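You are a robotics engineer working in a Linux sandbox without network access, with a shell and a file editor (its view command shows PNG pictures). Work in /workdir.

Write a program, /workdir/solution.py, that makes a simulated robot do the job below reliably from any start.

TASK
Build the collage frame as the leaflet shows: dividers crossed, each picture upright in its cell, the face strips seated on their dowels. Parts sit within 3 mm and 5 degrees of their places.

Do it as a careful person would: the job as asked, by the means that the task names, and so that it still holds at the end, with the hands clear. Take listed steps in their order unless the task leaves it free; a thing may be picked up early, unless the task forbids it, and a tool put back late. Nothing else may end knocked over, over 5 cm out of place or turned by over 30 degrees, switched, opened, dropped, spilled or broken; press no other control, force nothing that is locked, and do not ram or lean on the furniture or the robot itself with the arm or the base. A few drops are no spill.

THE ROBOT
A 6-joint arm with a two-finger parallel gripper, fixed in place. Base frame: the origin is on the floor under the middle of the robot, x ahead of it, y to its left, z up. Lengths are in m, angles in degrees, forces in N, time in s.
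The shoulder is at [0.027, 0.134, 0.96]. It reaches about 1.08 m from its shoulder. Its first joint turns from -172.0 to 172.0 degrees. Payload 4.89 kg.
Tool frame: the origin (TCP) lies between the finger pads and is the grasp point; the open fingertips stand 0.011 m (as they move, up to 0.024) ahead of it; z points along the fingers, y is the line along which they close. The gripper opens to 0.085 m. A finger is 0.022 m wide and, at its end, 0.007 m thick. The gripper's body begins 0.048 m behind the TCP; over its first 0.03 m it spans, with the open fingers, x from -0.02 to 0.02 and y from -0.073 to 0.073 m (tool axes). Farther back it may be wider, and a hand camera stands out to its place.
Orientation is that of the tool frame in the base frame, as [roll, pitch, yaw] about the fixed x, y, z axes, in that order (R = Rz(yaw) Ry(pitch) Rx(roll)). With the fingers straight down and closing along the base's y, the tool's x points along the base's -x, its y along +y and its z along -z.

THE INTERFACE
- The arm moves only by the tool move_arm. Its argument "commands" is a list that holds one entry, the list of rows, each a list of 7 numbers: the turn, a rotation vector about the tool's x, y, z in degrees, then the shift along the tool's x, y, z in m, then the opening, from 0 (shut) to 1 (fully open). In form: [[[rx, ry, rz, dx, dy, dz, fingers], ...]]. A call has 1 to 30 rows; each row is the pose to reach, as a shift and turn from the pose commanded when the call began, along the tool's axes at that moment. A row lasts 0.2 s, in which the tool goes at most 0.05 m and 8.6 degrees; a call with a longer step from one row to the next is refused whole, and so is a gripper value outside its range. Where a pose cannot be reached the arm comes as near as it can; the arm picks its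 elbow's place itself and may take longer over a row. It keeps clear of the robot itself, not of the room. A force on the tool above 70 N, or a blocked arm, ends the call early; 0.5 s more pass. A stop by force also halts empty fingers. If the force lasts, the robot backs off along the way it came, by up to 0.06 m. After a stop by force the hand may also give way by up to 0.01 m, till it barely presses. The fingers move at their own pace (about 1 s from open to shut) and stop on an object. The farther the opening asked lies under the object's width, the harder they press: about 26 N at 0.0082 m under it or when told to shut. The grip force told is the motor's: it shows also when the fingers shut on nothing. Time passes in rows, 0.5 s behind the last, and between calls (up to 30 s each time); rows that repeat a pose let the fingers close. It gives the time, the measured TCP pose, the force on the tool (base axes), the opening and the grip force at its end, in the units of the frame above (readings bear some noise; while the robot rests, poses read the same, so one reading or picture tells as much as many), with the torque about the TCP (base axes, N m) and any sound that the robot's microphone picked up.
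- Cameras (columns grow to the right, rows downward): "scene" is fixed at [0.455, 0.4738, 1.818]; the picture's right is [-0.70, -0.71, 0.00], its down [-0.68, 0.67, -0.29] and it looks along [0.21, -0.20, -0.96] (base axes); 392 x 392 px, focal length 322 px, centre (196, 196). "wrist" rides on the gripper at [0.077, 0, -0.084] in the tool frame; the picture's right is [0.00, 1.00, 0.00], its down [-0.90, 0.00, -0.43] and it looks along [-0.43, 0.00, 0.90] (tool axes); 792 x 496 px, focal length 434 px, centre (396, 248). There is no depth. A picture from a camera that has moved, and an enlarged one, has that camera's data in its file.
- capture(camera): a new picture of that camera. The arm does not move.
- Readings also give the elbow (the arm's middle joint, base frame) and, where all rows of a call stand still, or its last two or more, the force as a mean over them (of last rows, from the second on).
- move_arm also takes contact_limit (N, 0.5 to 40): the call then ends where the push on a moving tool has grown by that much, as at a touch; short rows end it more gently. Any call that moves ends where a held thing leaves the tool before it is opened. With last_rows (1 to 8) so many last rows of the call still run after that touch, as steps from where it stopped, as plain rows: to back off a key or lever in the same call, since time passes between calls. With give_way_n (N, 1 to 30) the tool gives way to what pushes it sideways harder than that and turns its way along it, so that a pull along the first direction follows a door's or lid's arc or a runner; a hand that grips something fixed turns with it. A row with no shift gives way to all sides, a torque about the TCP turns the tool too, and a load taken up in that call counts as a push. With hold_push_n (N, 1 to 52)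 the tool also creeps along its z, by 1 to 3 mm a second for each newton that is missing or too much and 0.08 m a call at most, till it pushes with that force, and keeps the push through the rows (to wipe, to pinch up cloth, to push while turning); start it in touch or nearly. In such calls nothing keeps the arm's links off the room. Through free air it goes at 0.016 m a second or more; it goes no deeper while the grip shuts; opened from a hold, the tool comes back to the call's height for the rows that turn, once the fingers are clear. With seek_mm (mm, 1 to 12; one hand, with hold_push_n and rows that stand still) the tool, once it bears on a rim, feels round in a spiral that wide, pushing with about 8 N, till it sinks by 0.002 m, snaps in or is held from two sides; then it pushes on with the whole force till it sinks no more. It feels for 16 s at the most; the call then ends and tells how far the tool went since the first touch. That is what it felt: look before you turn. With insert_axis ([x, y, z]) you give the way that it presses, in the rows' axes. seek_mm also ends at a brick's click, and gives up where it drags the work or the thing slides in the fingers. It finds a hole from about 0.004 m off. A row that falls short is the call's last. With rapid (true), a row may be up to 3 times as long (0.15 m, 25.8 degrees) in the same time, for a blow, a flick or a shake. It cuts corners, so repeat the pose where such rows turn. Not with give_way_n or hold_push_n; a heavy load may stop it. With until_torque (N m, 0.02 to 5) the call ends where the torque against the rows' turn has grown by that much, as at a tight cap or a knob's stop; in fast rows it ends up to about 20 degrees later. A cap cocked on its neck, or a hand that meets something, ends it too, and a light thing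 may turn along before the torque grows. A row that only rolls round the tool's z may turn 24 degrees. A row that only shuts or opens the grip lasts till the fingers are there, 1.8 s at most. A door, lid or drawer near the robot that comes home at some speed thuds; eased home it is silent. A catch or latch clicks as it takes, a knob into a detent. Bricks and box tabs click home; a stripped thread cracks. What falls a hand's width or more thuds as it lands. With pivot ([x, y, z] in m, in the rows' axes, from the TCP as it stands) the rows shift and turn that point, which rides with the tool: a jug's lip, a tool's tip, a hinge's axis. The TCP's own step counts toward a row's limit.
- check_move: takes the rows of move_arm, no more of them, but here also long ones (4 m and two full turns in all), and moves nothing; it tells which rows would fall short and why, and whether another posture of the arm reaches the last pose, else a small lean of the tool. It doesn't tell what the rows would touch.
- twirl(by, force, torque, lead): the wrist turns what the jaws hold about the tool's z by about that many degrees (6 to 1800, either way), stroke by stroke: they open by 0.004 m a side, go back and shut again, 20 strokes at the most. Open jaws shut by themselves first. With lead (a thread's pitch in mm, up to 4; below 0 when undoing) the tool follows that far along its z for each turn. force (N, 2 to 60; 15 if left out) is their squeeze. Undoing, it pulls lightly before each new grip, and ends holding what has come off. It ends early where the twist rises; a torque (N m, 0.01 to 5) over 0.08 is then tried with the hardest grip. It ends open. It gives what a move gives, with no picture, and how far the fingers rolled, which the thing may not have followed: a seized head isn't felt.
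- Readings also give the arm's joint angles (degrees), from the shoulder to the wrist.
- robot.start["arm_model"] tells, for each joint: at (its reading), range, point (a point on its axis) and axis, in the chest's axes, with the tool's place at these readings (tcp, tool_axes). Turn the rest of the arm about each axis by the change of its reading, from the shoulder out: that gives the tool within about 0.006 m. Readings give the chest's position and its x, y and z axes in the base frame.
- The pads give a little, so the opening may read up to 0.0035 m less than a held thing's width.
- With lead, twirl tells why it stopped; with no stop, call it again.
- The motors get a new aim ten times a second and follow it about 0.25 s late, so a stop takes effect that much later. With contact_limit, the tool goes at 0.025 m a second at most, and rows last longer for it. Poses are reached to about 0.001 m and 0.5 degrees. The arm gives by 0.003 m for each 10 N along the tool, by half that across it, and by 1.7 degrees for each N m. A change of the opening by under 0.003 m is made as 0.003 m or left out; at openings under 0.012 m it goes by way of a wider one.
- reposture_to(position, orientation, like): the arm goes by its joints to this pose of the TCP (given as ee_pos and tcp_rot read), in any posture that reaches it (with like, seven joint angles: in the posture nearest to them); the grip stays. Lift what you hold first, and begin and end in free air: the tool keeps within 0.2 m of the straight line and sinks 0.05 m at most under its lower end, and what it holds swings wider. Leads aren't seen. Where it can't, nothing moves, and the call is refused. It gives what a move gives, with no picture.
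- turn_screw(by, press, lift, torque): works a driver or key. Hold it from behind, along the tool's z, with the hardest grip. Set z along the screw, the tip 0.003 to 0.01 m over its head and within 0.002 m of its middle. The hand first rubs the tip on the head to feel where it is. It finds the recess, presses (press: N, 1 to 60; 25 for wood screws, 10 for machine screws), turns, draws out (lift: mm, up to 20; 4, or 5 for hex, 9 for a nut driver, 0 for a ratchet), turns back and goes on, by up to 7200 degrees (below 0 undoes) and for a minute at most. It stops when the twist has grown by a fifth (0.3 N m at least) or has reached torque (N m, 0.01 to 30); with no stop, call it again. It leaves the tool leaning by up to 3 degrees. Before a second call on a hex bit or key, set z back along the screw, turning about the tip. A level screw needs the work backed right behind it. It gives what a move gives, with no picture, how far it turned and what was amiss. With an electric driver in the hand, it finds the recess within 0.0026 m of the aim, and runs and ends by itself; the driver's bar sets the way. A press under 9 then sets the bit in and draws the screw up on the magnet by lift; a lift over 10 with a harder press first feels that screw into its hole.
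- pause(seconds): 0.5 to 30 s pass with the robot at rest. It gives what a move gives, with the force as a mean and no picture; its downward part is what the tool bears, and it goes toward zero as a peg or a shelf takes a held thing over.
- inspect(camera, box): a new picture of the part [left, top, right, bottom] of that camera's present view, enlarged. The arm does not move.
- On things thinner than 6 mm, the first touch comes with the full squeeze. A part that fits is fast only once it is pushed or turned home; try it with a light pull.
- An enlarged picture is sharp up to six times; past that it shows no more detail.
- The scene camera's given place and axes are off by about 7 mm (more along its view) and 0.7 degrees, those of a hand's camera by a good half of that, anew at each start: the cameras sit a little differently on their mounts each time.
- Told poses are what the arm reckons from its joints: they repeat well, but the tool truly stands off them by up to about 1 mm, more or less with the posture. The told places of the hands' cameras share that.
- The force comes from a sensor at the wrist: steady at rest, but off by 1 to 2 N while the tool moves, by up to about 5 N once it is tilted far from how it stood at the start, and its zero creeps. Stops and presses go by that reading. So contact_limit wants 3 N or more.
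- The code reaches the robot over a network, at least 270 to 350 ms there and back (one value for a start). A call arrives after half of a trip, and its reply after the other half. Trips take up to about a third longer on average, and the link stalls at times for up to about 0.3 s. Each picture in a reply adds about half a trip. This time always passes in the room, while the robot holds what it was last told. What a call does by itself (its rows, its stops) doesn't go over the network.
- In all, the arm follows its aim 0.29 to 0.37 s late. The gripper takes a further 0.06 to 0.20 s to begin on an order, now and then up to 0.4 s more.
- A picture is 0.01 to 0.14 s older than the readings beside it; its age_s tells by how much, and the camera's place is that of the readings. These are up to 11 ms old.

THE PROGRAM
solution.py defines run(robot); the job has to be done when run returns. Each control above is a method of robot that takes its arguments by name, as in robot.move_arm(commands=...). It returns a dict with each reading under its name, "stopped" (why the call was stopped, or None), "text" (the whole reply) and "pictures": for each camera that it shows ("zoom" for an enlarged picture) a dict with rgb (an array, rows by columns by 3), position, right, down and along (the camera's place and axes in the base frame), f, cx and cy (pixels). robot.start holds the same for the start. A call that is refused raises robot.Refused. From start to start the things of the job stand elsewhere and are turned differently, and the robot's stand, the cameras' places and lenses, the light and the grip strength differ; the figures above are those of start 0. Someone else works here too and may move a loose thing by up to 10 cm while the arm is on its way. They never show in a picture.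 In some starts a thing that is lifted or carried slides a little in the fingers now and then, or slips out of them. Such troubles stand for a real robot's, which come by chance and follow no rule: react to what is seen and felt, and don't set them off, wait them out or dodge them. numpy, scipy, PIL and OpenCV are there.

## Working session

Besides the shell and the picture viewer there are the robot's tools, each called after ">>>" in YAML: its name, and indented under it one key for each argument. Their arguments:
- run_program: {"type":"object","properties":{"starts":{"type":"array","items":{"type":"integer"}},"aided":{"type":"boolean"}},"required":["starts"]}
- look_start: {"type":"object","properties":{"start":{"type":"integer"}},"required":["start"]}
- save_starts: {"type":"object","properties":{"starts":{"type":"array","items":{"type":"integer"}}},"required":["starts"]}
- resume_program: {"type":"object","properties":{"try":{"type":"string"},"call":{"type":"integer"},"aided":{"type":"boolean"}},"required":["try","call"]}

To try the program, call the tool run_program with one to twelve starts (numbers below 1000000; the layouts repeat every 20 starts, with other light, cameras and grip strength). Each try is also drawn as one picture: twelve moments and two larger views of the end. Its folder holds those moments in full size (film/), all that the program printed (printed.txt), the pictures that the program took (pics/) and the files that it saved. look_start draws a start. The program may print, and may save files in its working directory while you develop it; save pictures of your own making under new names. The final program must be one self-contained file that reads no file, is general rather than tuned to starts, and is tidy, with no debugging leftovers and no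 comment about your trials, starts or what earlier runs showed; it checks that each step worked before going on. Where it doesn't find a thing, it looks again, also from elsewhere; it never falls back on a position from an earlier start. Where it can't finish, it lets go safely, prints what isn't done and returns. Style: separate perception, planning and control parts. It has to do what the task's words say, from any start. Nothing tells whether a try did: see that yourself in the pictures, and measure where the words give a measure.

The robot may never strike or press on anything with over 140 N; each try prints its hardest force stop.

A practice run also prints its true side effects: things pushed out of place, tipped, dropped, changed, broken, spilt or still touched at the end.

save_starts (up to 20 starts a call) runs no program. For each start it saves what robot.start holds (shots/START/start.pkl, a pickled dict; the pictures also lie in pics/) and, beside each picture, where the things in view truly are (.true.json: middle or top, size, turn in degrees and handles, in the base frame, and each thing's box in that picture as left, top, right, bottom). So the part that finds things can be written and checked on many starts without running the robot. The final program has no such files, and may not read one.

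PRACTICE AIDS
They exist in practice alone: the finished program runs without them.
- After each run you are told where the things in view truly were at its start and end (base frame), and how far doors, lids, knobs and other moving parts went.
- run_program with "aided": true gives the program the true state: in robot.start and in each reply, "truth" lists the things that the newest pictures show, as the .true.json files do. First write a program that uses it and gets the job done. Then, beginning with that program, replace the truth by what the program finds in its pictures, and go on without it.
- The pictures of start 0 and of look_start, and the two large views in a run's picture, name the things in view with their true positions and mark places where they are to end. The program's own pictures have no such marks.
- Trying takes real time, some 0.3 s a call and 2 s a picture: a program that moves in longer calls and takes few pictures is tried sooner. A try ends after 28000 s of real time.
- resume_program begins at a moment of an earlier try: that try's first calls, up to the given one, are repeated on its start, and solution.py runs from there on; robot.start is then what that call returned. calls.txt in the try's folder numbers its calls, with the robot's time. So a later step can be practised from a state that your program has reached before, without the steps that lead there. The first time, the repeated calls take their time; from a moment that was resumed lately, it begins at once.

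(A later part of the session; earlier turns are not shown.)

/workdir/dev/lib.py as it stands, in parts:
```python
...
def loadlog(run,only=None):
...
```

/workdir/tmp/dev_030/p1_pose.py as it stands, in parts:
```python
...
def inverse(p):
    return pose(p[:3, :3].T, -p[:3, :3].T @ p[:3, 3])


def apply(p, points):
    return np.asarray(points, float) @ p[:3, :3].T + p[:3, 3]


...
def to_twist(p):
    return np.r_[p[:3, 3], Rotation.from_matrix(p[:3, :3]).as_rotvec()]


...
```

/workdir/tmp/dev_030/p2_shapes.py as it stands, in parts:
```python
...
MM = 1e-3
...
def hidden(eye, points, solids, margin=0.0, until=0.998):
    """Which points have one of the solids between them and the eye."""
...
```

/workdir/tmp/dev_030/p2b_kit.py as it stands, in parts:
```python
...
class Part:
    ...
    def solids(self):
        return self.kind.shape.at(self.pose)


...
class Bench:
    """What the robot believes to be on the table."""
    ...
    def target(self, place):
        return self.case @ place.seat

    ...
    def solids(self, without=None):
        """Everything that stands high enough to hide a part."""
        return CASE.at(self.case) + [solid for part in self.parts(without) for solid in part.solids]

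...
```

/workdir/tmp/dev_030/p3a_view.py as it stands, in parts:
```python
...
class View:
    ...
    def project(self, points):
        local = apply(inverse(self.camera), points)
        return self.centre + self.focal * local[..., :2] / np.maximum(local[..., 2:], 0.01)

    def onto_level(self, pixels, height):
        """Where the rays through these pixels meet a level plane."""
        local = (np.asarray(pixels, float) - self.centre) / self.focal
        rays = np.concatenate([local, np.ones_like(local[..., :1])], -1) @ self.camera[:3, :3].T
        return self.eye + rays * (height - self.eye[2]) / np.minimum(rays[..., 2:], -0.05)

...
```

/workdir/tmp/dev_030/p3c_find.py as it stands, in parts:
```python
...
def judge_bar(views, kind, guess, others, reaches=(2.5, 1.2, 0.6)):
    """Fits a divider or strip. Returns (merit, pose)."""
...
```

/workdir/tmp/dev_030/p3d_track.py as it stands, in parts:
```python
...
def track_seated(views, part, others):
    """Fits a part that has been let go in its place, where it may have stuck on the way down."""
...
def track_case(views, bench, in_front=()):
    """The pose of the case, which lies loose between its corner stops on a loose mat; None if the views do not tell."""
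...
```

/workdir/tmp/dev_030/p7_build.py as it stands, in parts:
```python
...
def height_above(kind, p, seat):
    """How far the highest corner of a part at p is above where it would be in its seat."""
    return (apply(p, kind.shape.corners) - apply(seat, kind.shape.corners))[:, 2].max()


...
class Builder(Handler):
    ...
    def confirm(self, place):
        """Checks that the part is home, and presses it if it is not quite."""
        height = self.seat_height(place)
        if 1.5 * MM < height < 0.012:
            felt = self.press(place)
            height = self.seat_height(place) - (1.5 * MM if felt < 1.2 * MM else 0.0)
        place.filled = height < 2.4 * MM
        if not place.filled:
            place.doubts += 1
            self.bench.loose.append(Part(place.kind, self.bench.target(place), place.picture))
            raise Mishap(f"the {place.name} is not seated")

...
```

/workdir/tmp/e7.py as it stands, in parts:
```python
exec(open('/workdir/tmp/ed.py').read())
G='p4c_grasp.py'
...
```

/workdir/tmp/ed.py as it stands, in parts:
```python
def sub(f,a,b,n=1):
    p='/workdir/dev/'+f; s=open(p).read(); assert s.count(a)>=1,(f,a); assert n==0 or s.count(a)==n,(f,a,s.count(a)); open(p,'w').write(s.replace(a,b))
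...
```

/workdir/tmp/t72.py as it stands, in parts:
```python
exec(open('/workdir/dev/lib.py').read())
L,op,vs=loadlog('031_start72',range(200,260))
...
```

View /workdir/tmp/a.png

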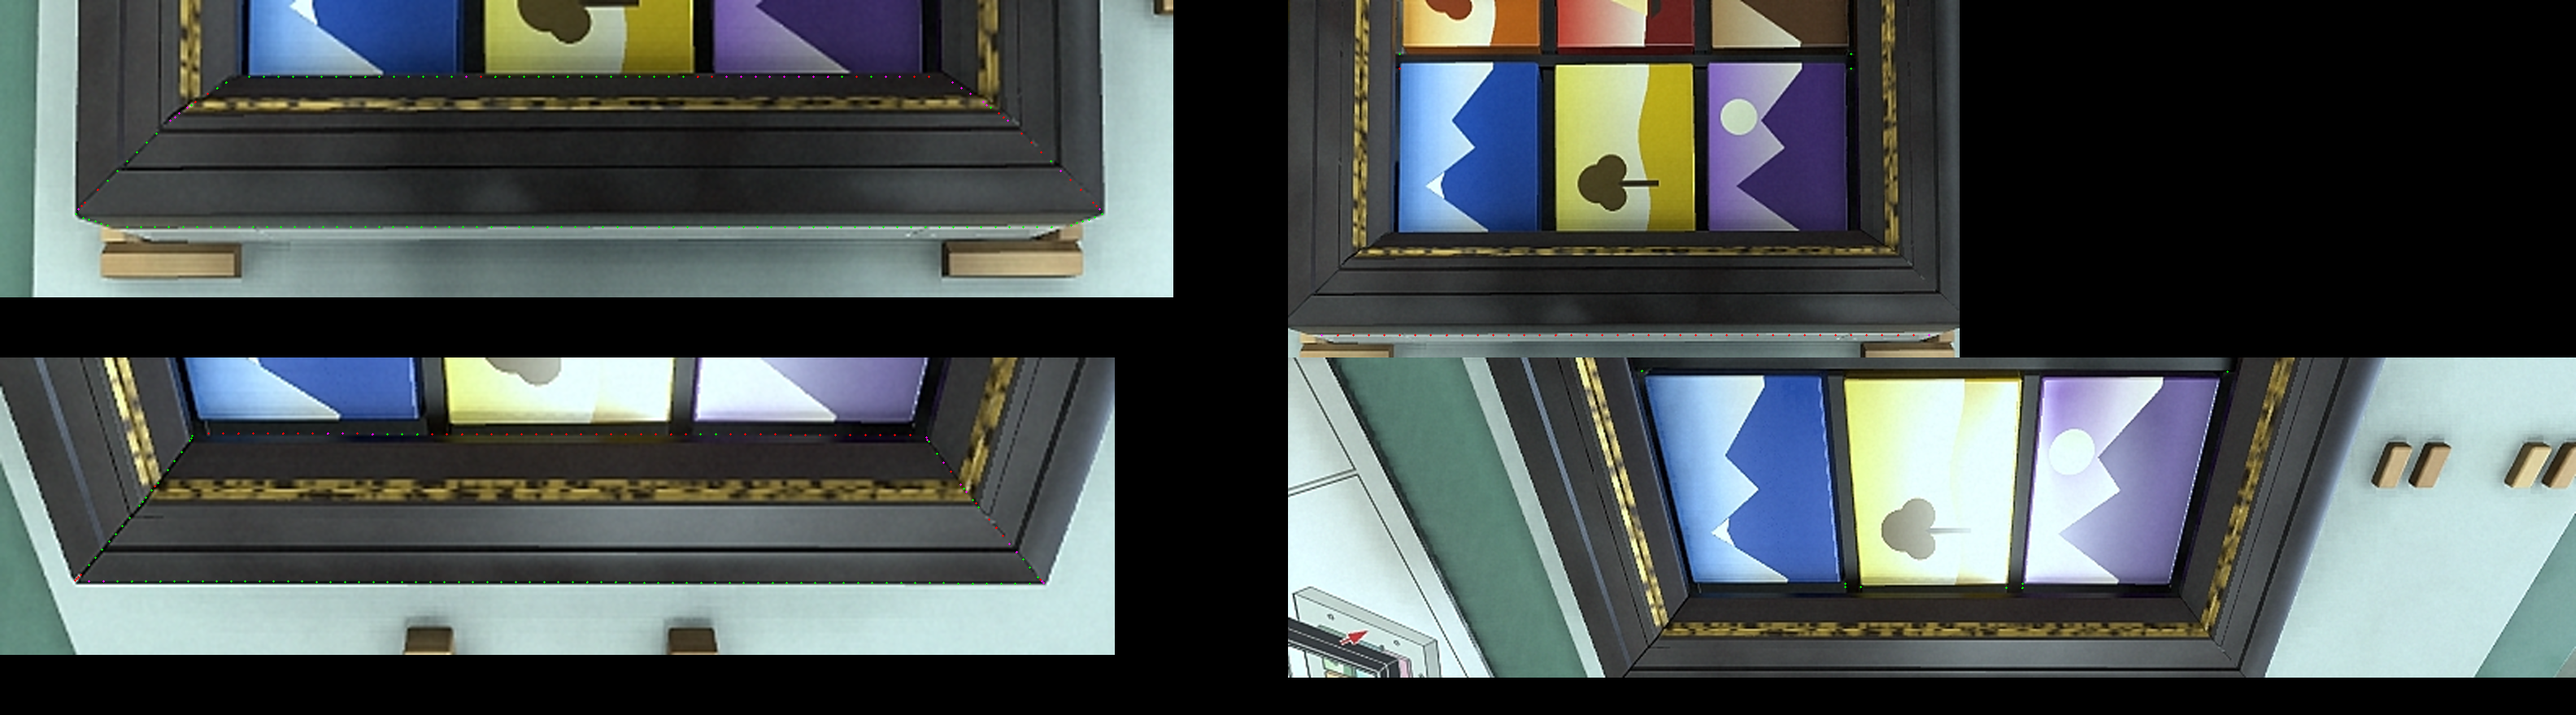

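```bash
cd /workdir; cat > tmp/stat_seat.py <<'E'
import glob,re,ast,numpy as np
rows={}
for f in sorted(glob.glob('runs/0[23]*/events.txt')):
    if f[5:8]<'029': continue
    ls=open(f).read().split('\n'); n=0
    for i,l in enumerate(ls):
        m=re.search(r'seat v(\d+) q([\d.]+) (\[.*?\])',l)
        if m:
            c=ls[i-1].split(' ',6)[-1]; c=re.search(r'case v\d+ (.*)',ls[i-1]); c=ast.literal_eval(c.group(1)) if c else None
            rows.setdefault(n,[]).append((float(m.group(2)),ast.literal_eval(m.group(3)),c,f[5:16]))
        if 'SEATED' in l: n+=1
for n,r in rows.items():
    q=np.array([x[0] for x in r]); c=np.array([x[2] for x in r if x[2]]); z=np.array([x[1][2] for x in r])
    print(n,len(r),'q min %.2f med %.2f'%(q.min(),np.median(q)),'z %.1f..%.1f'%(z.min(),z.max()),'case none',sum(x[2] is None for x in r),'max',np.abs(c).max(0)[[0,1,2,5]] if len(c) else '')
for x in rows[16]: print(x)
E
python3 tmp/stat_seat.py; cat dev/p3b_fit.py
```

```text
0 24 q min 0.59 med 0.73 z -0.5..1.1 case none 0 max [0.62 0.69 0.59 0.1 ]
1 25 q min 0.53 med 0.72 z -0.6..7.6 case none 0 max [0.7  0.58 0.47 0.09]
2 24 q min 0.60 med 0.74 z -0.5..1.0 case none 0 max [0.55 0.67 0.65 0.07]
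3 24 q min 0.58 med 0.74 z -0.6..0.9 case none 0 max [0.38 0.55 0.71 0.1 ]
4 24 q min 0.62 med 0.85 z -0.5..0.1 case none 0 max [0.55 0.92 0.69 0.2 ]
5 25 q min 0.64 med 0.89 z -0.3..0.6 case none 0 max [0.78 0.61 0.68 0.11]
6 24 q min 0.65 med 0.81 z -0.6..0.6 case none 0 max [0.59 0.58 0.59 0.1 ]
7 24 q min 0.58 med 0.89 z -0.2..0.9 case none 0 max [0.55 0.52 0.64 0.14]
8 23 q min 0.74 med 0.93 z -0.1..0.9 case none 0 max [0.57 0.76 0.67 0.28]
9 23 q min 0.83 med 0.89 z 0.1..0.8 case none 0 max [0.53 0.33 0.58 0.09]
10 25 q min 0.73 med 0.90 z 0.1..1.5 case none 0 max [0.42 1.08 1.05 0.1 ]
11 30 q min 0.71 med 0.94 z -0.5..1.7 case none 0 max [0.62 0.93 0.94 0.1 ]
12 28 q min 0.79 med 0.89 z -0.2..1.6 case none 0 max [0.45 0.81 0.6  0.14]
13 25 q min 0.77 med 0.86 z -0.6..1.2 case none 7 max [1.31 0.93 0.71 0.51]
14 25 q min 0.64 med 0.79 z -0.4..1.4 case none 7 max [0.66 0.89 0.81 0.15]
15 24 q min 0.52 med 0.64 z -1.9..1.4 case none 4 max [1.12 2.05 0.53 0.23]
16 24 q min 0.37 med 0.57 z -2.5..1.5 case none 16 max [1.06 2.39 0.19 0.18]
(0.56, [-0.24, 0.73, 0.46, 0.27, -0.04, -0.06], [-1.06, -0.32, -0.19, -0.01, -0.01, 0.08], '029_start41')
(0.58, [-0.26, -0.46, 0.61, 0.17, -0.15, -0.0], None, '029_start44')
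(0.6, [-0.35, 1.12, 1.16, -0.2, 0.02, -0.02], [-0.31, 0.59, -0.02, -0.0, 0.0, 0.09], '029_start46')
(0.51, [-0.61, -0.63, -0.25, -0.98, -0.18, 0.26], None, '029_start47')
(0.69, [0.07, 0.31, 1.53, -1.15, -0.03, -0.07], None, '029_start48')
(0.68, [0.04, 2.07, 0.81, -1.12, -0.13, 0.1], [0.28, 1.65, -0.07, -0.0, -0.0, -0.18], '029_start48')
(0.51, [-0.22, 2.07, 0.47, -0.09, -0.08, 0.05], [-0.02, 2.39, -0.16, -0.01, -0.0, 0.05], '029_start49')
(0.59, [0.02, 0.16, 0.62, 0.43, -0.14, -0.09], None, '029_start51')
(0.52, [-0.1, -0.46, -0.29, -1.25, -0.16, 0.01], None, '030_start54')
(0.5, [-0.29, 1.86, 0.58, -0.69, -0.1, 0.05], [0.04, 2.15, -0.13, -0.01, 0.0, -0.01], '030_start56')
(0.52, [-0.58, 2.18, -0.03, -0.53, -0.33, -0.0], [0.28, 2.37, -0.16, -0.01, 0.0, 0.05], '030_start57')
(0.54, [-0.22, 1.72, 0.74, -0.29, 0.0, 0.08], [-0.25, 1.8, -0.08, -0.0, -0.0, -0.05], '030_start60')
(0.54, [-0.39, -0.26, 0.16, -0.06, -0.15, -0.07], None, '030_start63')
(0.63, [0.15, -0.35, 0.59, -0.05, -0.05, -0.03], None, '030_start70')
(0.54, [-0.42, 0.21, -0.18, -1.07, -0.18, 0.19], None, '030_start73')
(0.62, [0.06, -1.02, -0.15, -1.37, -0.23, 0.07], None, '030_start79')
(0.59, [-0.59, -0.17, 0.27, 0.33, -0.12, 0.01], None, '031_start61')
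(0.49, [-0.0, 0.13, 0.58, -0.74, -0.05, 0.0], None, '031_start62')
(0.53, [-0.57, -0.16, -0.65, -0.07, -0.05, -0.01], None, '031_start65')
(0.61, [0.39, -0.15, 0.58, 0.26, -0.01, 0.01], None, '031_start71')
(0.37, [0.03, -0.45, -2.49, 0.07, -0.07, 0.06], [-0.05, 1.98, -0.12, -0.01, 0.0, 0.13], '031_start72')
(0.61, [0.38, -0.4, 0.15, 0.14, 0.11, -0.1], None, '031_start75')
(0.58, [0.01, 0.12, -0.83, 0.05, -0.11, 0.13], None, '031_start78')
(0.62, [0.24, -0.45, -0.3, 0.01, -0.14, 0.07], None, '031_start83')
# ======================================================================================
# Perception: fitting a shape's edges to pictures
# ======================================================================================

def leeway(x, y, z, roll, pitch, yaw):
    """How far a pose may be off, along and about its own axes (mm and degrees)."""
    return np.r_[np.array([x, y, z]) * MM, np.radians([roll, pitch, yaw])]


@dataclass
class Trace:
    """The points of a shape's edges that one view should show."""

    local: np.ndarray
    ends: np.ndarray    # -1 or +1 on the shape's two ends, else 0
    pixels: np.ndarray
    normals: np.ndarray


def trace(view, shape, p, style, others=()):
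    """The edges that a view shows of a shape at p.

    Style 'dark' takes the silhouette and end faces at a grazing angle, which shine; 'colour' takes
    every edge in sight and 'light' the top's outline."""
    eye = apply(inverse(p), view.eye)
    toward = unit(eye - shape.points)
    first, second = np.sum(shape.first * toward, 1), np.sum(shape.second * toward, 1)
    border, slant = first * second < 0, np.minimum(first, second)
    inner = {"dark": (0 < slant) & (slant < 0.3) & (shape.ends != 0), "colour": border | (slant > 0.25), "light": first > 0}[style]
    end_on = np.abs(np.sum(shape.tangents * toward, 1)) > 0.98
    chosen = np.flatnonzero((inner | border & (style == "dark")) & ~end_on & view.shows(apply(p, shape.points)))
    local, inner = shape.points[chosen], inner[chosen]
    across = unit(np.cross(shape.tangents[chosen], toward[chosen]))
    outward = shape.second[chosen] + shape.first[chosen] * (~inner | (style == "colour"))[:, None]
    across *= np.where(np.sum(across * outward, 1) < 0, -1, 1)[:, None]
    keep = ~hidden(view.eye, apply(p, local), others, margin=0.4 * MM, until=0.985)
    keep[inner] &= ~hidden(eye, local[inner], shape.solids, margin=-0.1 * MM)
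    keep[~inner] &= ~hidden(eye, (local + 0.8 * MM * across)[~inner], shape.solids, until=np.inf)
    normals = unit((across[keep] @ p[:3, :3].T @ view.camera[:3, :3])[:, :2])
    return Trace(local[keep], shape.ends[chosen[keep]], view.project(apply(p, local[keep])), normals)


def edge_strength(view, style, line, reach):
    """How strong an edge of this style is at each pixel step from -reach to reach along the normals."""
    steps = np.arange(-reach - 4, reach + 5)[:, None, None]
    normals = line.normals[:, None, None]
    places = line.pixels[:, None, None] + steps * normals + np.array([[-1.3], [0.0], [1.3]]) * (normals @ [[0, 1], [-1, 0]])
    if style != "light":
        colour = sample(view.colour, places).mean(2)
        change = 2 * np.linalg.norm(colour[:, 2:] - colour[:, :-2], axis=-1) / (colour[:, 1:-1].max(-1) + 70)
    if style != "colour":
        values = sample(view.brightness, places).mean(2)
        rise = (values[:, 2:] - values[:, :-2]) / (ndimage.maximum_filter1d(values, 9)[:, 1:-1] + 30)
    if style == "dark":
        inside = sample(view.darkness, places - 2 * normals).mean(2)[:, 1:-1]
        green = sample(view.greenness, places).mean(2)
        change = np.maximum.reduce([4 * rise * (0.3 + 0.7 * inside), np.where(line.ends, 0.9, 0.3)[:, None] * change,
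                                    14 * (green[:, 2:] - green[:, :-2])])
    elif style == "light":
        change = np.maximum(-6 * rise, 0)
    # The edges of things are sharp, those of shadows are soft.
    return change[:, 3:-3] - (0.5 if style == "dark" else 0.25) * (change[:, :-6] + change[:, 6:])


def find_edges(view, style, line, reach):
    """For each traced point, the offset (pixels) of the best edge nearby and how much to trust it."""
    strength = edge_strength(view, style, line, reach + 1)
    before, middle, after = strength[:, :-2], strength[:, 1:-1], strength[:, 2:]
    steps = np.arange(-reach, reach + 1)
    peaks = np.minimum(middle, 1.0) * ((middle >= before) & (middle > after)) * np.exp(-0.6 * (steps / reach) ** 2)
    pick = np.arange(len(peaks)), peaks.argmax(1)
    curve = np.minimum(before[pick] - 2 * middle[pick] + after[pick], -1e-6)
    offsets = steps[pick[1]] + np.clip(0.5 * (before[pick] - after[pick]) / curve, -0.5, 0.5)
    return offsets, ramp(middle[pick], 0.08, 0.35) * (peaks[pick] > 0)


@dataclass
class Fit:
    pose: np.ndarray
    hits: np.ndarray    # for each point of its edges in sight: whether the picture has an edge there
    ends: np.ndarray
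    shaded: np.ndarray  # whether the point lies against something dark, where no edge need show

    @property
    def matched(self):
        return self.hits.sum()

    @property
    def quality(self):
        """The share of the edges that were found; each end counts as much as if it were long."""
        ends = [(self.hits[self.ends == end].sum() + 1.5) / (np.sum(self.ends == end) + 2) for end in both(1)]
        expected = len(self.hits) - 0.6 * np.sum((1 - self.hits) * self.shaded)
        return self.matched / max(expected, 20) * (0.5 + 0.25 * min(ends) + 0.125 * sum(ends))


def slopes(view, line, p, about):
    """How far (pixels) each traced point moves along its normal for a small twist in the axes 'about'."""
    to_camera, arms = inverse(view.camera) @ p @ about, apply(inverse(about), line.local)
    seen = apply(to_camera, arms)
    slope = np.column_stack([line.normals, -np.sum(line.normals * seen[:, :2], 1) / seen[:, 2]])
    slope = (slope * view.focal / seen[:, 2:]) @ to_camera[:3, :3]
    return np.hstack([slope, np.cross(arms, slope)])


def twists(x=(0,), y=(0,), z=(0,), roll=(0,), pitch=(0,), yaw=(0,)):
    """All combinations of these shifts (mm) and turns (degrees)."""
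    return np.array(list(itertools.product(x, y, z, roll, pitch, yaw))) * leeway(1, 1, 1, 1, 1, 1)


def spread(reach, step):
    return step * np.arange(-int(reach / step), int(reach / step) + 1)


def search_shape(views, shape, style, guess, grids, others=(), about=np.eye(4), play=0.8 * MM):
    """Tries all twists of each grid in turn, and returns the pose that lies best on the views' edges."""
    tables = []
    for view in views:
        line = trace(view, shape, guess, style, others)
        if len(line.local):
            rows = slopes(view, line, guess, about)
            reach = int(min(np.abs(rows @ np.vstack(grids).T).max() + 4, 110))
            strength = np.clip(edge_strength(view, style, line, reach), 0, 0.7) * (1 + 2 * np.abs(line.ends))[:, None]
            blur = max(int(play * view.scale(guess[:3, 3])), 1)
            tables.append((rows, reach, ndimage.uniform_filter1d(ndimage.maximum_filter1d(strength, 2 * blur + 1), 3)))
    best = np.zeros(6)
    for grid in grids if tables else ():
        tries = best + grid
        scores = sum(np.take_along_axis(table, np.clip(rows @ tries.T + reach + 0.5, 0, 2 * reach).astype(int), 1).sum(0)
                     for rows, reach, table in tables)
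        best = tries[np.argmax(scores - 20 * np.linalg.norm(tries * [1, 1, 1, 0.05, 0.05, 0.05], axis=1))]
    return guess @ about @ from_twist(best) @ inverse(about)


def fit_shape(views, shape, style, guess, slack, reaches=(2.5, 1.2, 0.6), others=(), about=np.eye(4)):
    """Moves a shape from the guess till its edges lie on those of the views.

    The reaches are in mm; the slack counts in the axes 'about', which are given in the shape's."""
    p = guess
    for reach in reaches:
        rows, columns = [np.zeros((0, 6))], [np.zeros((5, 0))]
        for view in views:
            line = trace(view, shape, p, style, others)
            if len(line.local):
                radius = int(np.clip(np.ceil(reach * MM * view.scale(p[:3, 3])), 2, 40))
                shaded = sample(view.darkness, line.pixels + 3 * line.normals) * (style == "dark")
                rows.append(slopes(view, line, p, about))
                columns.append([*find_edges(view, style, line, radius), np.full(len(shaded), radius), line.ends, shaded])
        rows, (offsets, trust, radii, ends, shaded) = np.vstack(rows), np.hstack(columns)
        step, drift = np.zeros(6), to_twist(inverse(guess @ about) @ p @ about)
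        for tightness in (0.8, 0.5, 0.3, 0.2, 0.2):
            weights = 0.25 * trust / (1 + ((offsets - rows @ step) / np.maximum(tightness * radii, 0.5)) ** 2) ** 2
            step = np.linalg.solve((rows.T * weights) @ rows + np.diag(slack ** -2),
                                   (rows.T * weights) @ offsets - drift / slack ** 2)
        p = p @ about @ from_twist(step) @ inverse(about)
    return Fit(p, trust * ramp(np.abs(offsets - rows @ step), 2.2, 1.0), ends, shaded)
```

```bash
cd /workdir; cat dev/p3c_find.py
```

```text
# ======================================================================================
# Perception: finding the loose parts
# ======================================================================================

CELL = 2 * MM
FAINT_FIT, GOOD_FIT, SURE_FIT = 0.42, 0.58, 0.85


def top_view(views, layer, bench, level, left_out):
    """A layer of the views, averaged on a level plane of the bench, with some known parts left out."""
    x, y = np.meshgrid(np.arange(*BENCH_X, CELL), np.arange(*BENCH_Y, CELL))
    points = apply(bench.case, np.stack([x, y, np.full_like(x, level)], -1))
    known = [solid for part in left_out for solid in part.solids]
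    total, weight = np.zeros(x.shape, np.float32), np.zeros(x.shape, np.float32)
    for view in views:
        pixels = view.project(points)
        seen = sample(view.clear * (1 - view.silhouette(known, grow=2)), pixels)
        total += seen * sample(cv2.blur(getattr(view, layer), (2, 2)), pixels)
        weight += seen
    if bench.leaflet:
        total[bench.leaflet.distances(points) < 0] = 0.0
    return total / np.maximum(weight, 1.0)


def bench_pose(bench, pixel, level, heading):
    x, y = np.array([BENCH_X[0], BENCH_Y[0]]) + np.asarray(pixel) * CELL
    return bench.case @ shift(x, y, level) @ turn(Z, heading)


def find_leaflet(views, bench):
    """The room that the leaflet takes up, from where its white foot meets the green table; or None."""
    table = ramp(top_view(views, "greenness", bench, TABLE, ()), 0.0, 0.07)
    grid, found = np.stack(np.meshgrid(spread(0.09, CELL), spread(0.24, CELL)), -1), []
    for heading in spread(16, 0.5):
        behind, along = np.moveaxis(grid @ turn(Z, heading)[:2, :2], -1, 0) / MM
        beyond, foot, front = np.abs(along) - LEAFLET_WIDTH / 2, np.abs(behind - 7) < 7, np.abs(behind + 5) < 5
        green = (front & (beyond < 0), foot & (np.abs(beyond - 10) < 10))
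        white = (foot & (beyond < 0), foot & (np.abs(beyond + 10) < 10))
        scores = cv2.filter2D(table, -1, sum(g / g.sum() - w / w.sum() for g, w in zip(green, white)))
        _, score, _, pixel = cv2.minMaxLoc(scores * (np.arange(*BENCH_X, CELL) > 0.13))
        found.append((score, bench_pose(bench, pixel, 0.0, heading)))
    score, p = max(found, key=lambda f: f[0])
    return leaning_card(-6, both(LEAFLET_WIDTH / 2 + 8)).moved(p) if score > 1.3 else None


def bar_seeds(image, length, width, flank, count):
    """The best places of a dark bar in a top view, each as (strength, pixel, heading)."""
    side = int(np.hypot(*image.shape))
    long, wide, far = int(length / CELL), max(int(width / CELL), 2), int(flank / CELL)
    found = []
    for heading in np.arange(0, 180, 2.0):
        matrix = cv2.getRotationMatrix2D((image.shape[1] / 2, image.shape[0] / 2), heading, 1.0)
        matrix[:, 2] += (side - np.array(image.shape[::-1])) / 2
        turned = cv2.warpAffine(image, matrix, (side, side))
        inside, beyond = cv2.blur(turned, (long | 1, wide | 1)), cv2.blur(turned, (7, wide | 1))
        score = (inside - 0.4 * (np.roll(inside, far, 0) + np.roll(inside, -far, 0))
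                 - 0.1 * (np.roll(beyond, long // 2 + 7, 1) + np.roll(beyond, -long // 2 - 7, 1)))
        for _ in range(count):
            _, strength, _, (column, row) = cv2.minMaxLoc(score)
            if strength < 0.25:
                break
            found.append((strength, cv2.invertAffineTransform(matrix) @ (column, row, 1), heading))
            score[max(row - far, 0):row + far, max(column - long // 2, 0):column + long // 2] = 0
    seeds = []
    for seed in sorted(found, key=lambda s: -s[0]):
        offsets = [((seed[1] - pixel) @ [1, 1j] * np.exp(-1j * np.radians(heading)), seed[2] - heading)
                   for _, pixel, heading in seeds]
        if not any(abs(o.real) < long / 2 and abs(o.imag) < far and abs(np.sin(np.radians(a))) < 0.4 for o, a in offsets):
            seeds.append(seed)
    return seeds[:count]


def marks_support(views, kind, p, others):
    """Evidence for a bar's way up: light through its notches, or its gilt bead and its dowels in sight."""
    if kind.family == "divider":
        points = np.array([(x + dx * MM, 0, kind.notch_side * z * MM)
                           for x in kind.marks for dx in both(0.8) for z in (2.5, 3.5, 4.5, 5.5)])
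    else:
        reach = kind.size[0] / 2 - 0.03
        points = [(x, (BEAD[0] + 0.4) * MM, (BEAD[1] + 0.5) * MM) for x in np.linspace(-reach, reach, 40)]
        points = np.array(points + [(x, DOWEL_Y * MM, z * MM) for x in kind.marks for z in np.linspace(-17, -12, 8)])
    support = 0.0
    for view in views:
        eye, world = apply(inverse(p), view.eye), apply(p, points)
        seen = view.shows(world) & ~hidden(view.eye, world, others, until=0.98)
        if kind.family == "divider":
            seen &= ~hidden(eye, points, kind.shape.solids, margin=0.6 * MM, until=np.inf)
            support += 1.5 * np.sum(1 - 2 * sample(view.darkness, view.project(world))[seen])
        else:
            seen &= ~hidden(eye, points, kind.body, margin=0.2 * MM)
            support += np.sum(2.5 * view.gold(world)[seen] - 1)
    return support


def facing(views, kind, p, most):
    """Those views that show the most of a part at p, the nearer ones first."""
    points = apply(p, kind.shape.outline[::5])
    shares = [view.shows(points).mean() / np.sqrt(np.linalg.norm(view.eye - p[:3, 3])) for view in views]
    return [views[k] for k in np.argsort(shares)[::-1][:most] if shares[k] > 0.25]


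def settled(part, supports):
    """1 if the part touches what it lies on, down to 0.5 if it floats or is sunk in."""
    rest = supports.clearance(apply(part.pose, part.kind.shape.outline))
    return 0.5 + 0.5 * ramp(abs(rest), 6 * MM, 2 * MM)


def propped(kind, p, supports):
    """The pose that a bar at a level pose p takes on what is below it, which may prop up one of its ends."""
    x = np.linspace(-0.5, 0.5, 40) * kind.size[0]
    z = supports.tops(apply(p, np.outer(x, X)))
    rises = (z[20:] - z[:20, None]) / (x[20:] - x[:20, None])
    middles = z[:20, None] - rises * x[:20, None]
    height, rise = middles.max() + kind.size[2] / 2, rises.flat[middles.argmax()]
    return raised(p, height - p[2, 3]) @ turn(Y, -np.degrees(np.arctan(rise)))


ACROSS = twists(y=spread(12, 1.5), z=spread(12, 2), yaw=spread(3, 0.75))
ALONG = twists(x=spread(24, 1.5))
CLOSER = twists(y=spread(2, 1), z=spread(2, 1), roll=spread(12, 6), pitch=spread(4, 1), yaw=spread(0.5, 0.5))
STANCES = {"divider": [turn(X, roll) for roll in (0, 78, 102)],
           "strip": [turn(Z, way) @ turn(X, roll) for way in (0, 180) for roll in (0, 35, -25, -47, 90, 180, -147)]}


def judge_bar(views, kind, guess, others, reaches=(2.5, 1.2, 0.6)):
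    """Fits a divider or strip. Returns (merit, pose)."""
    fit = fit_shape(views, kind.shape, "dark", guess, leeway(5, 4, 4, 8, 3, 3), reaches, others)
    ways = [fit.pose, fit.pose @ turn(X, 180)] if kind.family == "divider" else [fit.pose]
    marks = [np.clip(marks_support(views, kind, p, others) / max(len(fit.hits), 100), -0.3, 0.3) + 0.01 * p[2, 2]
             for p in ways]
    return fit.quality * min(fit.matched / 60, 1.0) + 0.6 * max(marks), ways[np.argmax(marks)]


def fit_bar(views, kind, seed, others, supports):
    """The best pose of a divider or strip near the seed, however it lies. Returns (merit, pose)."""
    views, rough, found = facing(views, kind, seed, 6), [], []
    leaning = propped(kind, seed, supports)
    for start, stance in itertools.product([seed, leaning] if 4 < gap(seed, leaning)[1] < 25 else [seed], STANCES[kind.family]):
        p = search_shape(views[:4], kind.shape, "dark", start @ stance, (ACROSS, ALONG, CLOSER), others, inverse(stance))
        rough.append(judge_bar(views[:4], kind, p, others, (2.5,)))
    for merit, p in sorted(rough, key=lambda r: -r[0])[:3]:
        if merit > 0.25:
            p = search_shape(views, kind.shape, "dark", p, (ALONG, CLOSER), others)
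            merit, p = judge_bar(views, kind, p, others)
        found.append((merit * settled(Part(kind, p), supports), p))
    return max(found, key=lambda r: r[0])


def overlap(a, b):
    """Whether two parts are taken to fill the same space."""
    line = np.outer(np.linspace(-0.45, 0.45, 19), a.kind.size * X)
    local = np.abs(apply(inverse(b.pose) @ a.pose, line))
    return np.mean(np.all(local < b.kind.size / 2 + [0, 2.5 * MM, 2.5 * MM], 1)) > 0.3


def discredit(part, bench):
    """How much merit a find loses for having been refuted before."""
    return 0.12 * sum(other.kind is part.kind and overlap(part, other) for other in bench.refuted)


def find_bars(views, bench, least):
    """Adds those of the missing dividers and strips that the views show to the bench's loose parts."""
    searches = {"strip": ((-3, -14), 0.016, 0.028, 0.025), "divider": ((-13, -25, 2), 0.004, 0.016, 0.0)}
    for family, (levels, width, flank, mitre) in searches.items():
        for _ in range(2):
            wanted = [place.kind for place in bench.missing() if place.kind.family == family]
            others, supports, taken, fits = bench.solids(), bench.supports(), bench.parts(), []
            count = len(wanted) + 2 + min(len(bench.refuted), 3)
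            for level in levels if wanted else ():
                image = top_view(views, "darkness", bench, level * MM, [part for part in taken if part.kind is not BLOCK])
                for kind in dict.fromkeys(wanted):
                    for _, pixel, heading in bar_seeds(image, kind.size[0] - mitre, width, flank, count):
                        seed = Part(kind, bench_pose(bench, pixel, level * MM, heading))
                        if not any(fit.kind is kind and fit.merit > SURE_FIT and overlap(seed, fit) for fit in fits):
                            merit, p = fit_bar(views, kind, seed.pose, others, supports)
                            fits.append(Part(kind, p, merit=merit - discredit(Part(kind, p), bench)))
            for part in sorted(fits, key=lambda fit: -fit.merit):
                if part.merit > least and not any(overlap(part, other) for other in taken):
                    taken.append(part)
                    if part.kind in wanted:
                        wanted.remove(part.kind)
                        bench.loose.append(part)


def skyline_contrast(views, p, skyline):
    """How much paler the face of a block at p is above this skyline than below it, in the best view."""
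    x = np.linspace(-24, 24, 25)
    y = np.interp(x, *np.transpose(skyline))
    gap_y = 3.2 * np.hypot(1, np.gradient(y, x))
    points = apply(p, np.array([np.column_stack([x, y + s * gap_y, np.full_like(x, 9)]) for s in both(1)]) * MM)
    best = 0.0
    for view in views:
        seen = view.shows(points).all(0)
        if seen.sum() > 14 and unit(view.eye - p[:3, 3]) @ p[:3, 2] > 0.3:
            below, above = sample(view.colour, view.project(points)).min(-1)[:, seen]
            best = max(best, np.mean(np.clip((above - below) / (above + 20), -0.2, 0.35)))
    return best


def block_hue(views, p):
    """The hue (degrees) and brightness of a block's most colourful patches, or None if it has none."""
    grid = np.array(list(itertools.product(np.linspace(-0.9, 0.9, 11), repeat=3)))
    points = apply(p, grid / np.abs(grid).max(1, keepdims=True).clip(0.1) * 0.92 * BLOCK.size / 2)
    colours = np.vstack([sample(view.colour, view.project(points))[view.shows(points)] for view in views])
    hue, saturation, value = cv2.cvtColor(colours[None].astype(np.float32) / 255, cv2.COLOR_RGB2HSV)[0].T
    strong = (saturation > 0.22) & (value > 0.08)
    if strong.sum() < 0.25 * len(hue) or strong.sum() < 50:
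        return None
    strong &= saturation >= np.median(saturation[strong])
    middle = np.angle(np.mean(np.exp(1j * np.radians(hue[strong]))), deg=True)
    return middle + np.median((hue[strong] - middle + 180) % 360 - 180), np.percentile(value[strong], 60)


def read_block(views, p):
    """Tells which picture a block at p is and turns the pose to fit it. Returns (part, doubt) or None."""
    colour = block_hue(views, p)
    if colour is None:
        return None
    turns = [p @ flip for flip in (np.eye(4), turn(Z, 180), turn(X, 180), turn(Y, 180))]
    readings = []
    for picture in PICTURES:
        doubt = abs((colour[0] - picture.hue + 180) % 360 - 180) / 12
        if picture.name in ("orange", "brown"):
            doubt += ramp(colour[1], 0.35, 0.6) if picture.name == "brown" else ramp(colour[1], 0.6, 0.35)
        if doubt < 3:
            contrasts = [skyline_contrast(views, q, picture.skyline) for q in turns]
            facing = [max(unit(view.eye - q[:3, 3]) @ q[:3, 2] for view in views) for q in turns]
            way = np.argmax(contrasts) if max(contrasts) > 0.07 else np.argmin(facing)
            readings.append((Part(BLOCK, turns[way], picture), doubt - 5 * max(contrasts)))
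    return min(readings, key=lambda r: r[1], default=None)


def block_seeds(image, count):
    """The best places of a block in a top view of vivid colours, each as (pixel, heading)."""
    image = closed(image, 0.016 / CELL)
    grid = np.arange(-22, 23) * CELL
    headings, scores = np.arange(0, 180, 10), []
    for heading in headings:
        local = (grid + 1j * grid[:, None]) * np.exp(-1j * np.radians(heading))
        beyond = np.maximum(np.abs(local.real) - BLOCK.size[0] / 2, np.abs(local.imag) - BLOCK.size[1] / 2)
        inside, ring = beyond < 0, (beyond > 3 * MM) & (beyond < 9 * MM)
        scores.append(cv2.filter2D(image, -1, inside / inside.sum() - 0.6 * ring / ring.sum()))
    best, way = np.max(scores, 0), np.argmax(scores, 0)
    for _ in range(count):
        _, strength, _, pixel = cv2.minMaxLoc(best)
        if strength > 0.12:
            yield pixel, headings[way[pixel[::-1]]]
            cv2.circle(best, pixel, int(0.035 / CELL), 0.0, -1)


def fit_block(views, seed, others, supports):
    """The best pose of a block near the seed, lying flat or else standing on a side. Returns (merit, pose)."""
    views = facing(views, BLOCK, seed, 6)
    slack, found = leeway(8, 8, 4, 9, 9, 12), []
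    flat = [turn(Z, heading) for heading in (0, -15, 15, 90)]
    aside = [shift(x * MM, y * MM) @ turn(Z, heading) for x, y in ((9, 0), (-9, 0), (0, 9), (0, -9)) for heading in (0, 90)]
    upended = [turn(Z, heading) @ stance for heading in range(0, 180, 30)
               for stance in (shift(z=0.013) @ turn(X, 90), shift(z=0.019) @ turn(Y, 90))]
    for stances in (flat, aside + [turn(Z, 45), turn(Z, -45)], upended):
        rough = [fit_shape(views[:4], BLOCK.shape, "colour", seed @ stance, slack, (9, 6, 3, 2), others) for stance in stances]
        for fit in sorted(rough, key=lambda f: f.quality)[-2:]:
            fit = fit_shape(views, BLOCK.shape, "colour", fit.pose, slack, (5, 2.5, 1.2, 0.6), others)
            found.append((fit.quality * min(fit.matched / 60, 1.0) * settled(Part(BLOCK, fit.pose), supports), fit.pose))
        if not 0.2 < max(merit for merit, _ in found) < GOOD_FIT + 0.15:
            break
    return max(found, key=lambda f: f[0])


def find_blocks(views, bench, least):
    """Adds those of the missing picture blocks that the views show to the bench's loose parts."""
    wanted = [place.picture for place in bench.missing() if place.picture]
    if not wanted:
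        return
    others, supports, readings = bench.solids(), bench.supports(), []
    for pixel, heading in block_seeds(top_view(views, "vivid", bench, MAT + 14 * MM, bench.parts()), len(wanted) + 8):
        seed = bench_pose(bench, pixel, MAT + 8 * MM, heading)
        rises = (0, 10, 21) if supports.clearance(apply(seed, BLOCK.shape.outline)) < -4 * MM else (0,)
        merit, p = max((fit_block(views, raised(seed, rise * MM), others, supports) for rise in rises), key=lambda f: f[0])
        reading = read_block(views, p) if merit > least else None
        if reading:
            readings.append((reading[1] - 4 * (merit - discredit(reading[0], bench)), replace(reading[0], merit=merit)))
    for doubt, part in sorted(readings, key=lambda r: r[0]):
        if doubt < -1.5 and part.picture in wanted and not any(overlap(part, other) for other in bench.parts()):
            wanted.remove(part.picture)
            bench.loose.append(part)
```

```bash
cd /workdir; cat dev/p2_shapes.py | sed -n 1,224p
```

```text
# ======================================================================================
# Shapes: the kit, the bench fixture and the hand, as unions of convex solids
# ======================================================================================

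MM = 1e-3


class Solid:
    """A convex body, given by its corners."""

    def __init__(self, corners, planes=None):
        self.corners = np.asarray(corners, float)
        if planes is None:
            planes = ConvexHull(self.corners).equations
            planes = planes[np.unique(np.round(planes, 5) + 0.0, axis=0, return_index=True)[1]]
        self.planes, self.middle = planes, self.corners.mean(0)
        self.radius = np.linalg.norm(self.corners - self.middle, axis=1).max()

    def moved(self, p):
        normals = self.planes[:, :3] @ p[:3, :3].T
        return Solid(apply(p, self.corners), np.column_stack([normals, self.planes[:, 3] - normals @ p[:3, 3]]))

    def distances(self, points):
        """How far at least each point is outside; below 0 inside."""
        return (points @ self.planes[:, :3].T + self.planes[:, 3]).max(-1)

    def edges(self):
        """Each edge as its two ends and the normals of its two faces."""
        on = np.abs(self.corners @ self.planes[:, :3].T + self.planes[:, 3]) < 1e-6
        for i, j in itertools.combinations(range(len(self.corners)), 2):
            faces = np.flatnonzero(on[i] & on[j])
            if len(faces) == 2:
                yield self.corners[i], self.corners[j], self.planes[faces[0], :3], self.planes[faces[1], :3]

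    def span(self, origins, rays, margin=0.0):
        """Where each line origin + t * ray enters and leaves; it misses if that is not in order."""
        rate = rays @ self.planes[:, :3].T
        rate = np.where(np.abs(rate) < 1e-9, 1e-9, rate)
        t = (margin - origins @ self.planes[:, :3].T - self.planes[:, 3]) / rate
        return np.where(rate < 0, t, -np.inf).max(-1), np.where(rate > 0, t, np.inf).min(-1)


def hidden(eye, points, solids, margin=0.0, until=0.998):
    """Which points have one of the solids between them and the eye."""
    result = np.zeros(len(points), bool)
    rays = unit(points - eye)
    for solid in solids if len(points) else ():
        offset = solid.middle - eye
        if offset @ offset - (rays @ offset).max() ** 2 > (solid.radius + 2 * MM) ** 2:
            continue
        enter, leave = solid.span(eye, points - eye, margin)
        result |= (enter < leave) & (enter < until) & (leave > 0)
    return result


class Obstacles:
    """Solids to keep clear of."""

    def __init__(self, solids):
        self.solids = solids
        self.low = np.array([solid.corners.min(0) for solid in solids])
        self.high = np.array([solid.corners.max(0) for solid in solids])

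    def clearance(self, points, enough=0.01):
        """The least distance from any of the points, up to enough; below 0 if one lies inside."""
        low, high, least = self.low - enough, self.high + enough, enough
        for k in np.flatnonzero(np.all((low < points.max(0)) & (high > points.min(0)), 1)):
            near = points[np.all((points > low[k]) & (points < high[k]), 1)]
            least = self.solids[k].distances(near).min(initial=least)
        return least

    def tops(self, points):
        """The height of the highest solid on the plumb line through each point; 0 where there is none."""
        spans = [solid.span(points * (1, 1, 0), Z) for solid in self.solids]
        return np.max([np.where(enter < leave, leave, 0.0) for enter, leave in spans], 0)


def box(x, y, z):
    """A box from its ranges in mm."""
    return Solid(np.array(list(itertools.product(x, y, z))) * MM)


def both(value):
    return (-value, value)


class Shape:
    """Solids, with points along their edges (each with its direction and its two face normals)."""

    def __init__(self, solids, edges=None, spacing=3 * MM):
        self.solids, self.corners = solids, np.vstack([solid.corners for solid in solids])
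        rows = []
        for a, b, first, second in edges or [edge for solid in solids for edge in solid.edges()]:
            length = np.linalg.norm(b - a)
            count = max(int(length / spacing), 3 if length > 3.5 * MM else 1)
            rows += [[a + (b - a) * (k + 1) / (count + 1), unit(b - a), first, second] for k in range(count)]
        self.points, self.tangents, self.first, self.second = np.swapaxes(rows, 0, 1)
        self.outline = np.vstack([self.points, self.corners])
        x = self.points[:, 0]
        self.ends = np.sign(x) * (np.abs(self.tangents[:, 0]) < 0.9) * (np.abs(x) > 0.68 * self.corners[:, 0].max())

    def at(self, p):
        return [solid.moved(p) for solid in self.solids]


@dataclass(eq=False)
class Kind:
    """A sort of part. Its x runs along its length and its z is up in the finished frame."""

    family: str
    name: str
    size: np.ndarray
    shape: Shape
    marks: np.ndarray = None    # x of the notches or dowels
    notch_side: int = 0

    @property
    def body(self):
        """Its solids without the dowels."""
        return self.shape.solids[:2 if self.family == "strip" else None]


def prism_edges(near, far, caps):
    """The edges of a body between two like outlines; caps holds the normals of the outlines' faces."""
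    sides = unit(np.cross(np.roll(near, -1, 0) - near, far - near))
    edges = list(zip(near, far, sides, np.roll(sides, 1, 0)))
    for loop, cap in zip((near, far), caps):
        edges += zip(loop, np.roll(loop, -1, 0), sides, itertools.repeat(cap))
    return edges


def divider_kind(name, length, notch, notch_side):
    """Two notches of half its height open to the top (+1) or to the bottom (-1)."""
    stops = [-length / 2, -notch - 2.4, -notch + 2.4, notch - 2.4, notch + 2.4, length / 2]
    solids = [box(both(length / 2), both(2), (0, -7 * notch_side))]
    solids += [box(stops[k:k + 2], both(2), (0, 7 * notch_side)) for k in (0, 2, 4)]
    outline = notch_side * np.column_stack([np.repeat(stops, 2), [-7, 7, 7, 0, 0, 7, 7, 0, 0, 7, 7, -7]])
    faces = [np.insert(outline, 1, y, axis=1) * MM for y in both(2)]
    shape = Shape(solids, prism_edges(*faces, both(Y)))
    return Kind("divider", name, np.array([length, 4, 14]) * MM, shape, np.array(both(notch)) * MM, notch_side)


# A face strip's section in mm, as a picture shows it; +y is its thin inner lip, and its dowels hang from z = -9.
STRIP_BODY = [(9, 6), (6.5, 7.5), (3.5, 8.3), (-11.5, 8.8), (-14.1, 8.2), (-14.5, 7), (-14.5, -9), (9, -9)]
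STRIP_LIP = [(9, -1.6), (14.8, -1.6), (14.8, 2.1), (9, 6)]
BEAD, DOWEL_Y, DOWEL_LENGTH = (7.8, 7.2), -3.0, 9.0


def strip_kind(name, length, dowel):
    """A moulding with mitred ends, on two dowels."""
    def corners(section, end):
        return np.array([(end * (length / 2 - 15 - y), y, z) for y, z in section]) * MM

    solids = [Solid(np.vstack([corners(section, end) for end in both(1)])) for section in (STRIP_BODY, STRIP_LIP)]
    solids += [box((x - 2.7, x + 2.7), (DOWEL_Y - 2.7, DOWEL_Y + 2.7), (-9 - DOWEL_LENGTH, -9)) for x in both(dowel)]
    ends = [corners(STRIP_BODY + STRIP_LIP[:-1], end) for end in both(1)]
    shape = Shape(solids, prism_edges(*ends, [unit(end * X + Y) for end in both(1)]))
    return Kind("strip", name, np.array([length, 30, 18]) * MM, shape, np.array(both(dowel)) * MM)


SLOT_X, SLOT_Y = 24.67, 30.67
LONG_DIVIDER = divider_kind("long divider", 189, SLOT_Y, +1)
SHORT_DIVIDER = divider_kind("short divider", 153, SLOT_X, -1)
LONG_STRIP = strip_kind("long face strip", 240, 70)
SHORT_STRIP = strip_kind("short face strip", 204, 52)
BLOCK = Kind("block", "picture", np.array([56, 44, 18]) * MM, Shape([box(both(27.75), both(21.75), both(8.85))]))

# The case's own axes: the origin is level with its rim, x follows its red arrow, y is to the left.
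FLOOR, MAT, TABLE, RAIL_TOP = -14 * MM, -20 * MM, -29 * MM, -9 * MM
HOLES = np.array([(x, y, 0) for a, b in ((90, 70), (52, 108)) for x in both(a) for y in both(b)]) * MM
ARROW = np.array([0.048, 0.0, FLOOR])


def case_shape():
    """The rim's top is outlined: its border, the opening with its slots, and the dowel holes."""
    def slotted(half, across, slot):
        steps = [(-half, 0)] + [p for s in both(slot) for p in ((s - 2.4, 0), (s - 2.4, 5), (s + 2.4, 5), (s + 2.4, 0))]
        return np.array([(across + depth, along) for along, depth in steps])

    ends, sides = slotted(90, 72, SLOT_Y), slotted(72, 90, SLOT_X) @ [[0, 1], [-1, 0]]
    circle = 3.25 * np.array([(np.cos(a), np.sin(a)) for a in np.arange(12) * np.pi / 6])
    loops = [np.array([(102, 120), (102, -120), (-102, -120), (-102, 120)]), np.vstack([ends, sides, -ends, -sides])]
    edges = []
    for loop in loops + [hole[:2] / MM + circle for hole in HOLES]:
        corners = np.column_stack([loop, np.zeros(len(loop))]) * MM
        edges += [(a, b, Z, np.cross(Z, unit(b - a))) for a, b in zip(corners, np.roll(corners, -1, 0))]
    solids = [box(both(102), both(120), (-20, -14))]
    solids += [box((s * 72, s * 102), both(120), (-14, 0)) for s in both(1)]
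    solids += [box(both(72), (s * 90, s * 120), (-14, 0)) for s in both(1)]
    return Shape(solids, edges, spacing=5 * MM)


CASE = case_shape()

FULL_OPENING = 0.085
FINGER_THICKNESS = 0.007


def fingertip(width):
    """How far the fingertips stand ahead of the TCP; they swing forward as they close."""
    return np.sqrt(0.05715 ** 2 - (width / 2 - 0.0055) ** 2) - 0.03256


def finger_solids(width):
    """Pads, their backing and the links of both fingers, in the tool's axes."""
    h, t = width / 2 / MM, fingertip(width) / MM
    knuckle_y, knuckle_z = np.interp(h, [0, 15, 42.5], [56, 60, 63]), np.interp(h, [0, 15, 42.5], [-66, -73, -87])
    outlines = [(11, [(h, t), (h + 7, t), (h + 7, t - 38), (h, t - 38)]),
                (7, [(h + 7, t - 6), (h + 11.5, t - 6), (h + 13.5, t - 12), (h + 13.5, t - 42), (h + 7, t - 42)]),
                (13.5, [(h, t - 38), (h + 13, t - 38), (h + 32, t - 47), (knuckle_y + 6, knuckle_z + 3),
                        (knuckle_y + 3, knuckle_z - 6), (h, t - 55)]),
                (19.5, [(h, t - 48), (h + 13, t - 52), (20, -80), (6, -80)])]
    return [Solid([np.array([x, side * y, z]) * MM for y, z in outline for x in both(depth)])
            for depth, outline in outlines for side in both(1)]


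PALM = [Solid([np.array([x, side * y, z]) * MM for y, z in ((20, -50), (43, -82), (38, -105))
               for side in both(1) for x in both(15)]),
        Solid([np.array([40 * np.cos(a), 40 * np.sin(a), z]) * MM
               for a in np.arange(12) * np.pi / 6 for z in (-104, -190)]),
        box((61, 95), both(18), (-120, -85)),
        box((-66, -30), both(19), (-124, -84))]
```

```bash
cd /workdir; python3 - <<'E'
exec(open('/workdir/tmp/ed.py').read())
sub('p3b_fit.py','''    keep[inner] &= ~hidden(eye, local[inner], shape.solids, margin=-0.1 * MM)
''','''    if style == "light":    # the top itself has to be in sight beside its edge
        keep &= ~hidden(view.eye, apply(p, local - 3.5 * MM * shape.second[chosen]), others, until=0.99)
    keep[inner] &= ~hidden(eye, local[inner], shape.solids, margin=-0.1 * MM)
''')
E
cat > tmp/t_strips.py <<'E'
exec(open('/workdir/dev/lib.py').read())
import re
for run in sys.argv[1:]:
    ls=open(f'/workdir/runs/{run}/events.txt').read().split('\n')
    seats=[]; last=None; n=0
    for l in ls:
        m=re.search(r'seat v(\d+) q([\d.]+)',l)
        if m: last=int(m.group(1))
        if ('SEATED' in l or 'not seated' in l) and 'strip' in l: seats.append(last)
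    seats=seats[:4]
    L,op,vs=loadlog(run,{k+d for k in seats for d in (-1,0,1)})
    b=Bench(vs[seats[0]].case)
    for p in b.places: p.filled=p.kind.family!='strip'
    out=[]
    for k in seats:
        b.case=vs[k].case; views=vs[k:k+2]
        aim=views[0].tool[:3,3]
        sight=np.mean([v.onto_level(np.array([v.centre]),b.case[2,3])[0] for v in views],0)
        pl=min((p for p in b.places if not p.filled),key=lambda p:sum(np.linalg.norm(v.project(b.target(p)[None,:3,3])[0]-v.centre-(0,-70)) for v in views))
        # hover view
        h=vs[k-1]; b.case=h.case; c0=track_case([h],b,[replace(h.held,pose=h.tool@h.held.pose)]); b.case=vs[k].case
        d0=None if c0 is None else (to_twist(inverse(b.case)@c0)[:3]*1e3).round(1).tolist()
        f0=track_seated(views,Part(pl.kind,b.target(pl)),b.solids()); h0=height_above(pl.kind,f0.pose,b.target(pl))
        m0=judge_bar(views,pl.kind,f0.pose,b.solids(),(0.6,))[0]
        c=track_case(views,b,[Part(pl.kind,b.target(pl))])
        d=None if c is None else (to_twist(inverse(b.case)@c)[:3]*1e3).round(1).tolist()
        if c is not None: b.case=c
        f=track_seated(views,Part(pl.kind,b.target(pl)),b.solids())
        out.append('hov%s old q%.2f m%.2f h%.1f | %s q%.2f h%.1f'%(d0,f0.quality,m0,h0*1e3,d,f.quality,height_above(pl.kind,f.pose,b.target(pl))*1e3))
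        pl.filled=True
    print(run,' ;; '.join(out[2:]))
E
python3 tmp/t_strips.py 031_start72 029_start48 029_start49 030_start56 030_start57 030_start60 031_start62 029_start47 031_start65 030_start54 2>&1 | sed 's/, /,/g'
```

```text
Traceback (most recent call last):
  File "/workdir/tmp/t_strips.py",line 21,in <module>
    h=vs[k-1]; b.case=h.case; c0=track_case([h],b,[replace(h.held,pose=h.tool@h.held.pose)]); b.case=vs[k].case
                                                                              ^^^^^^^^^^^
AttributeError: 'NoneType' object has no attribute 'pose'
```

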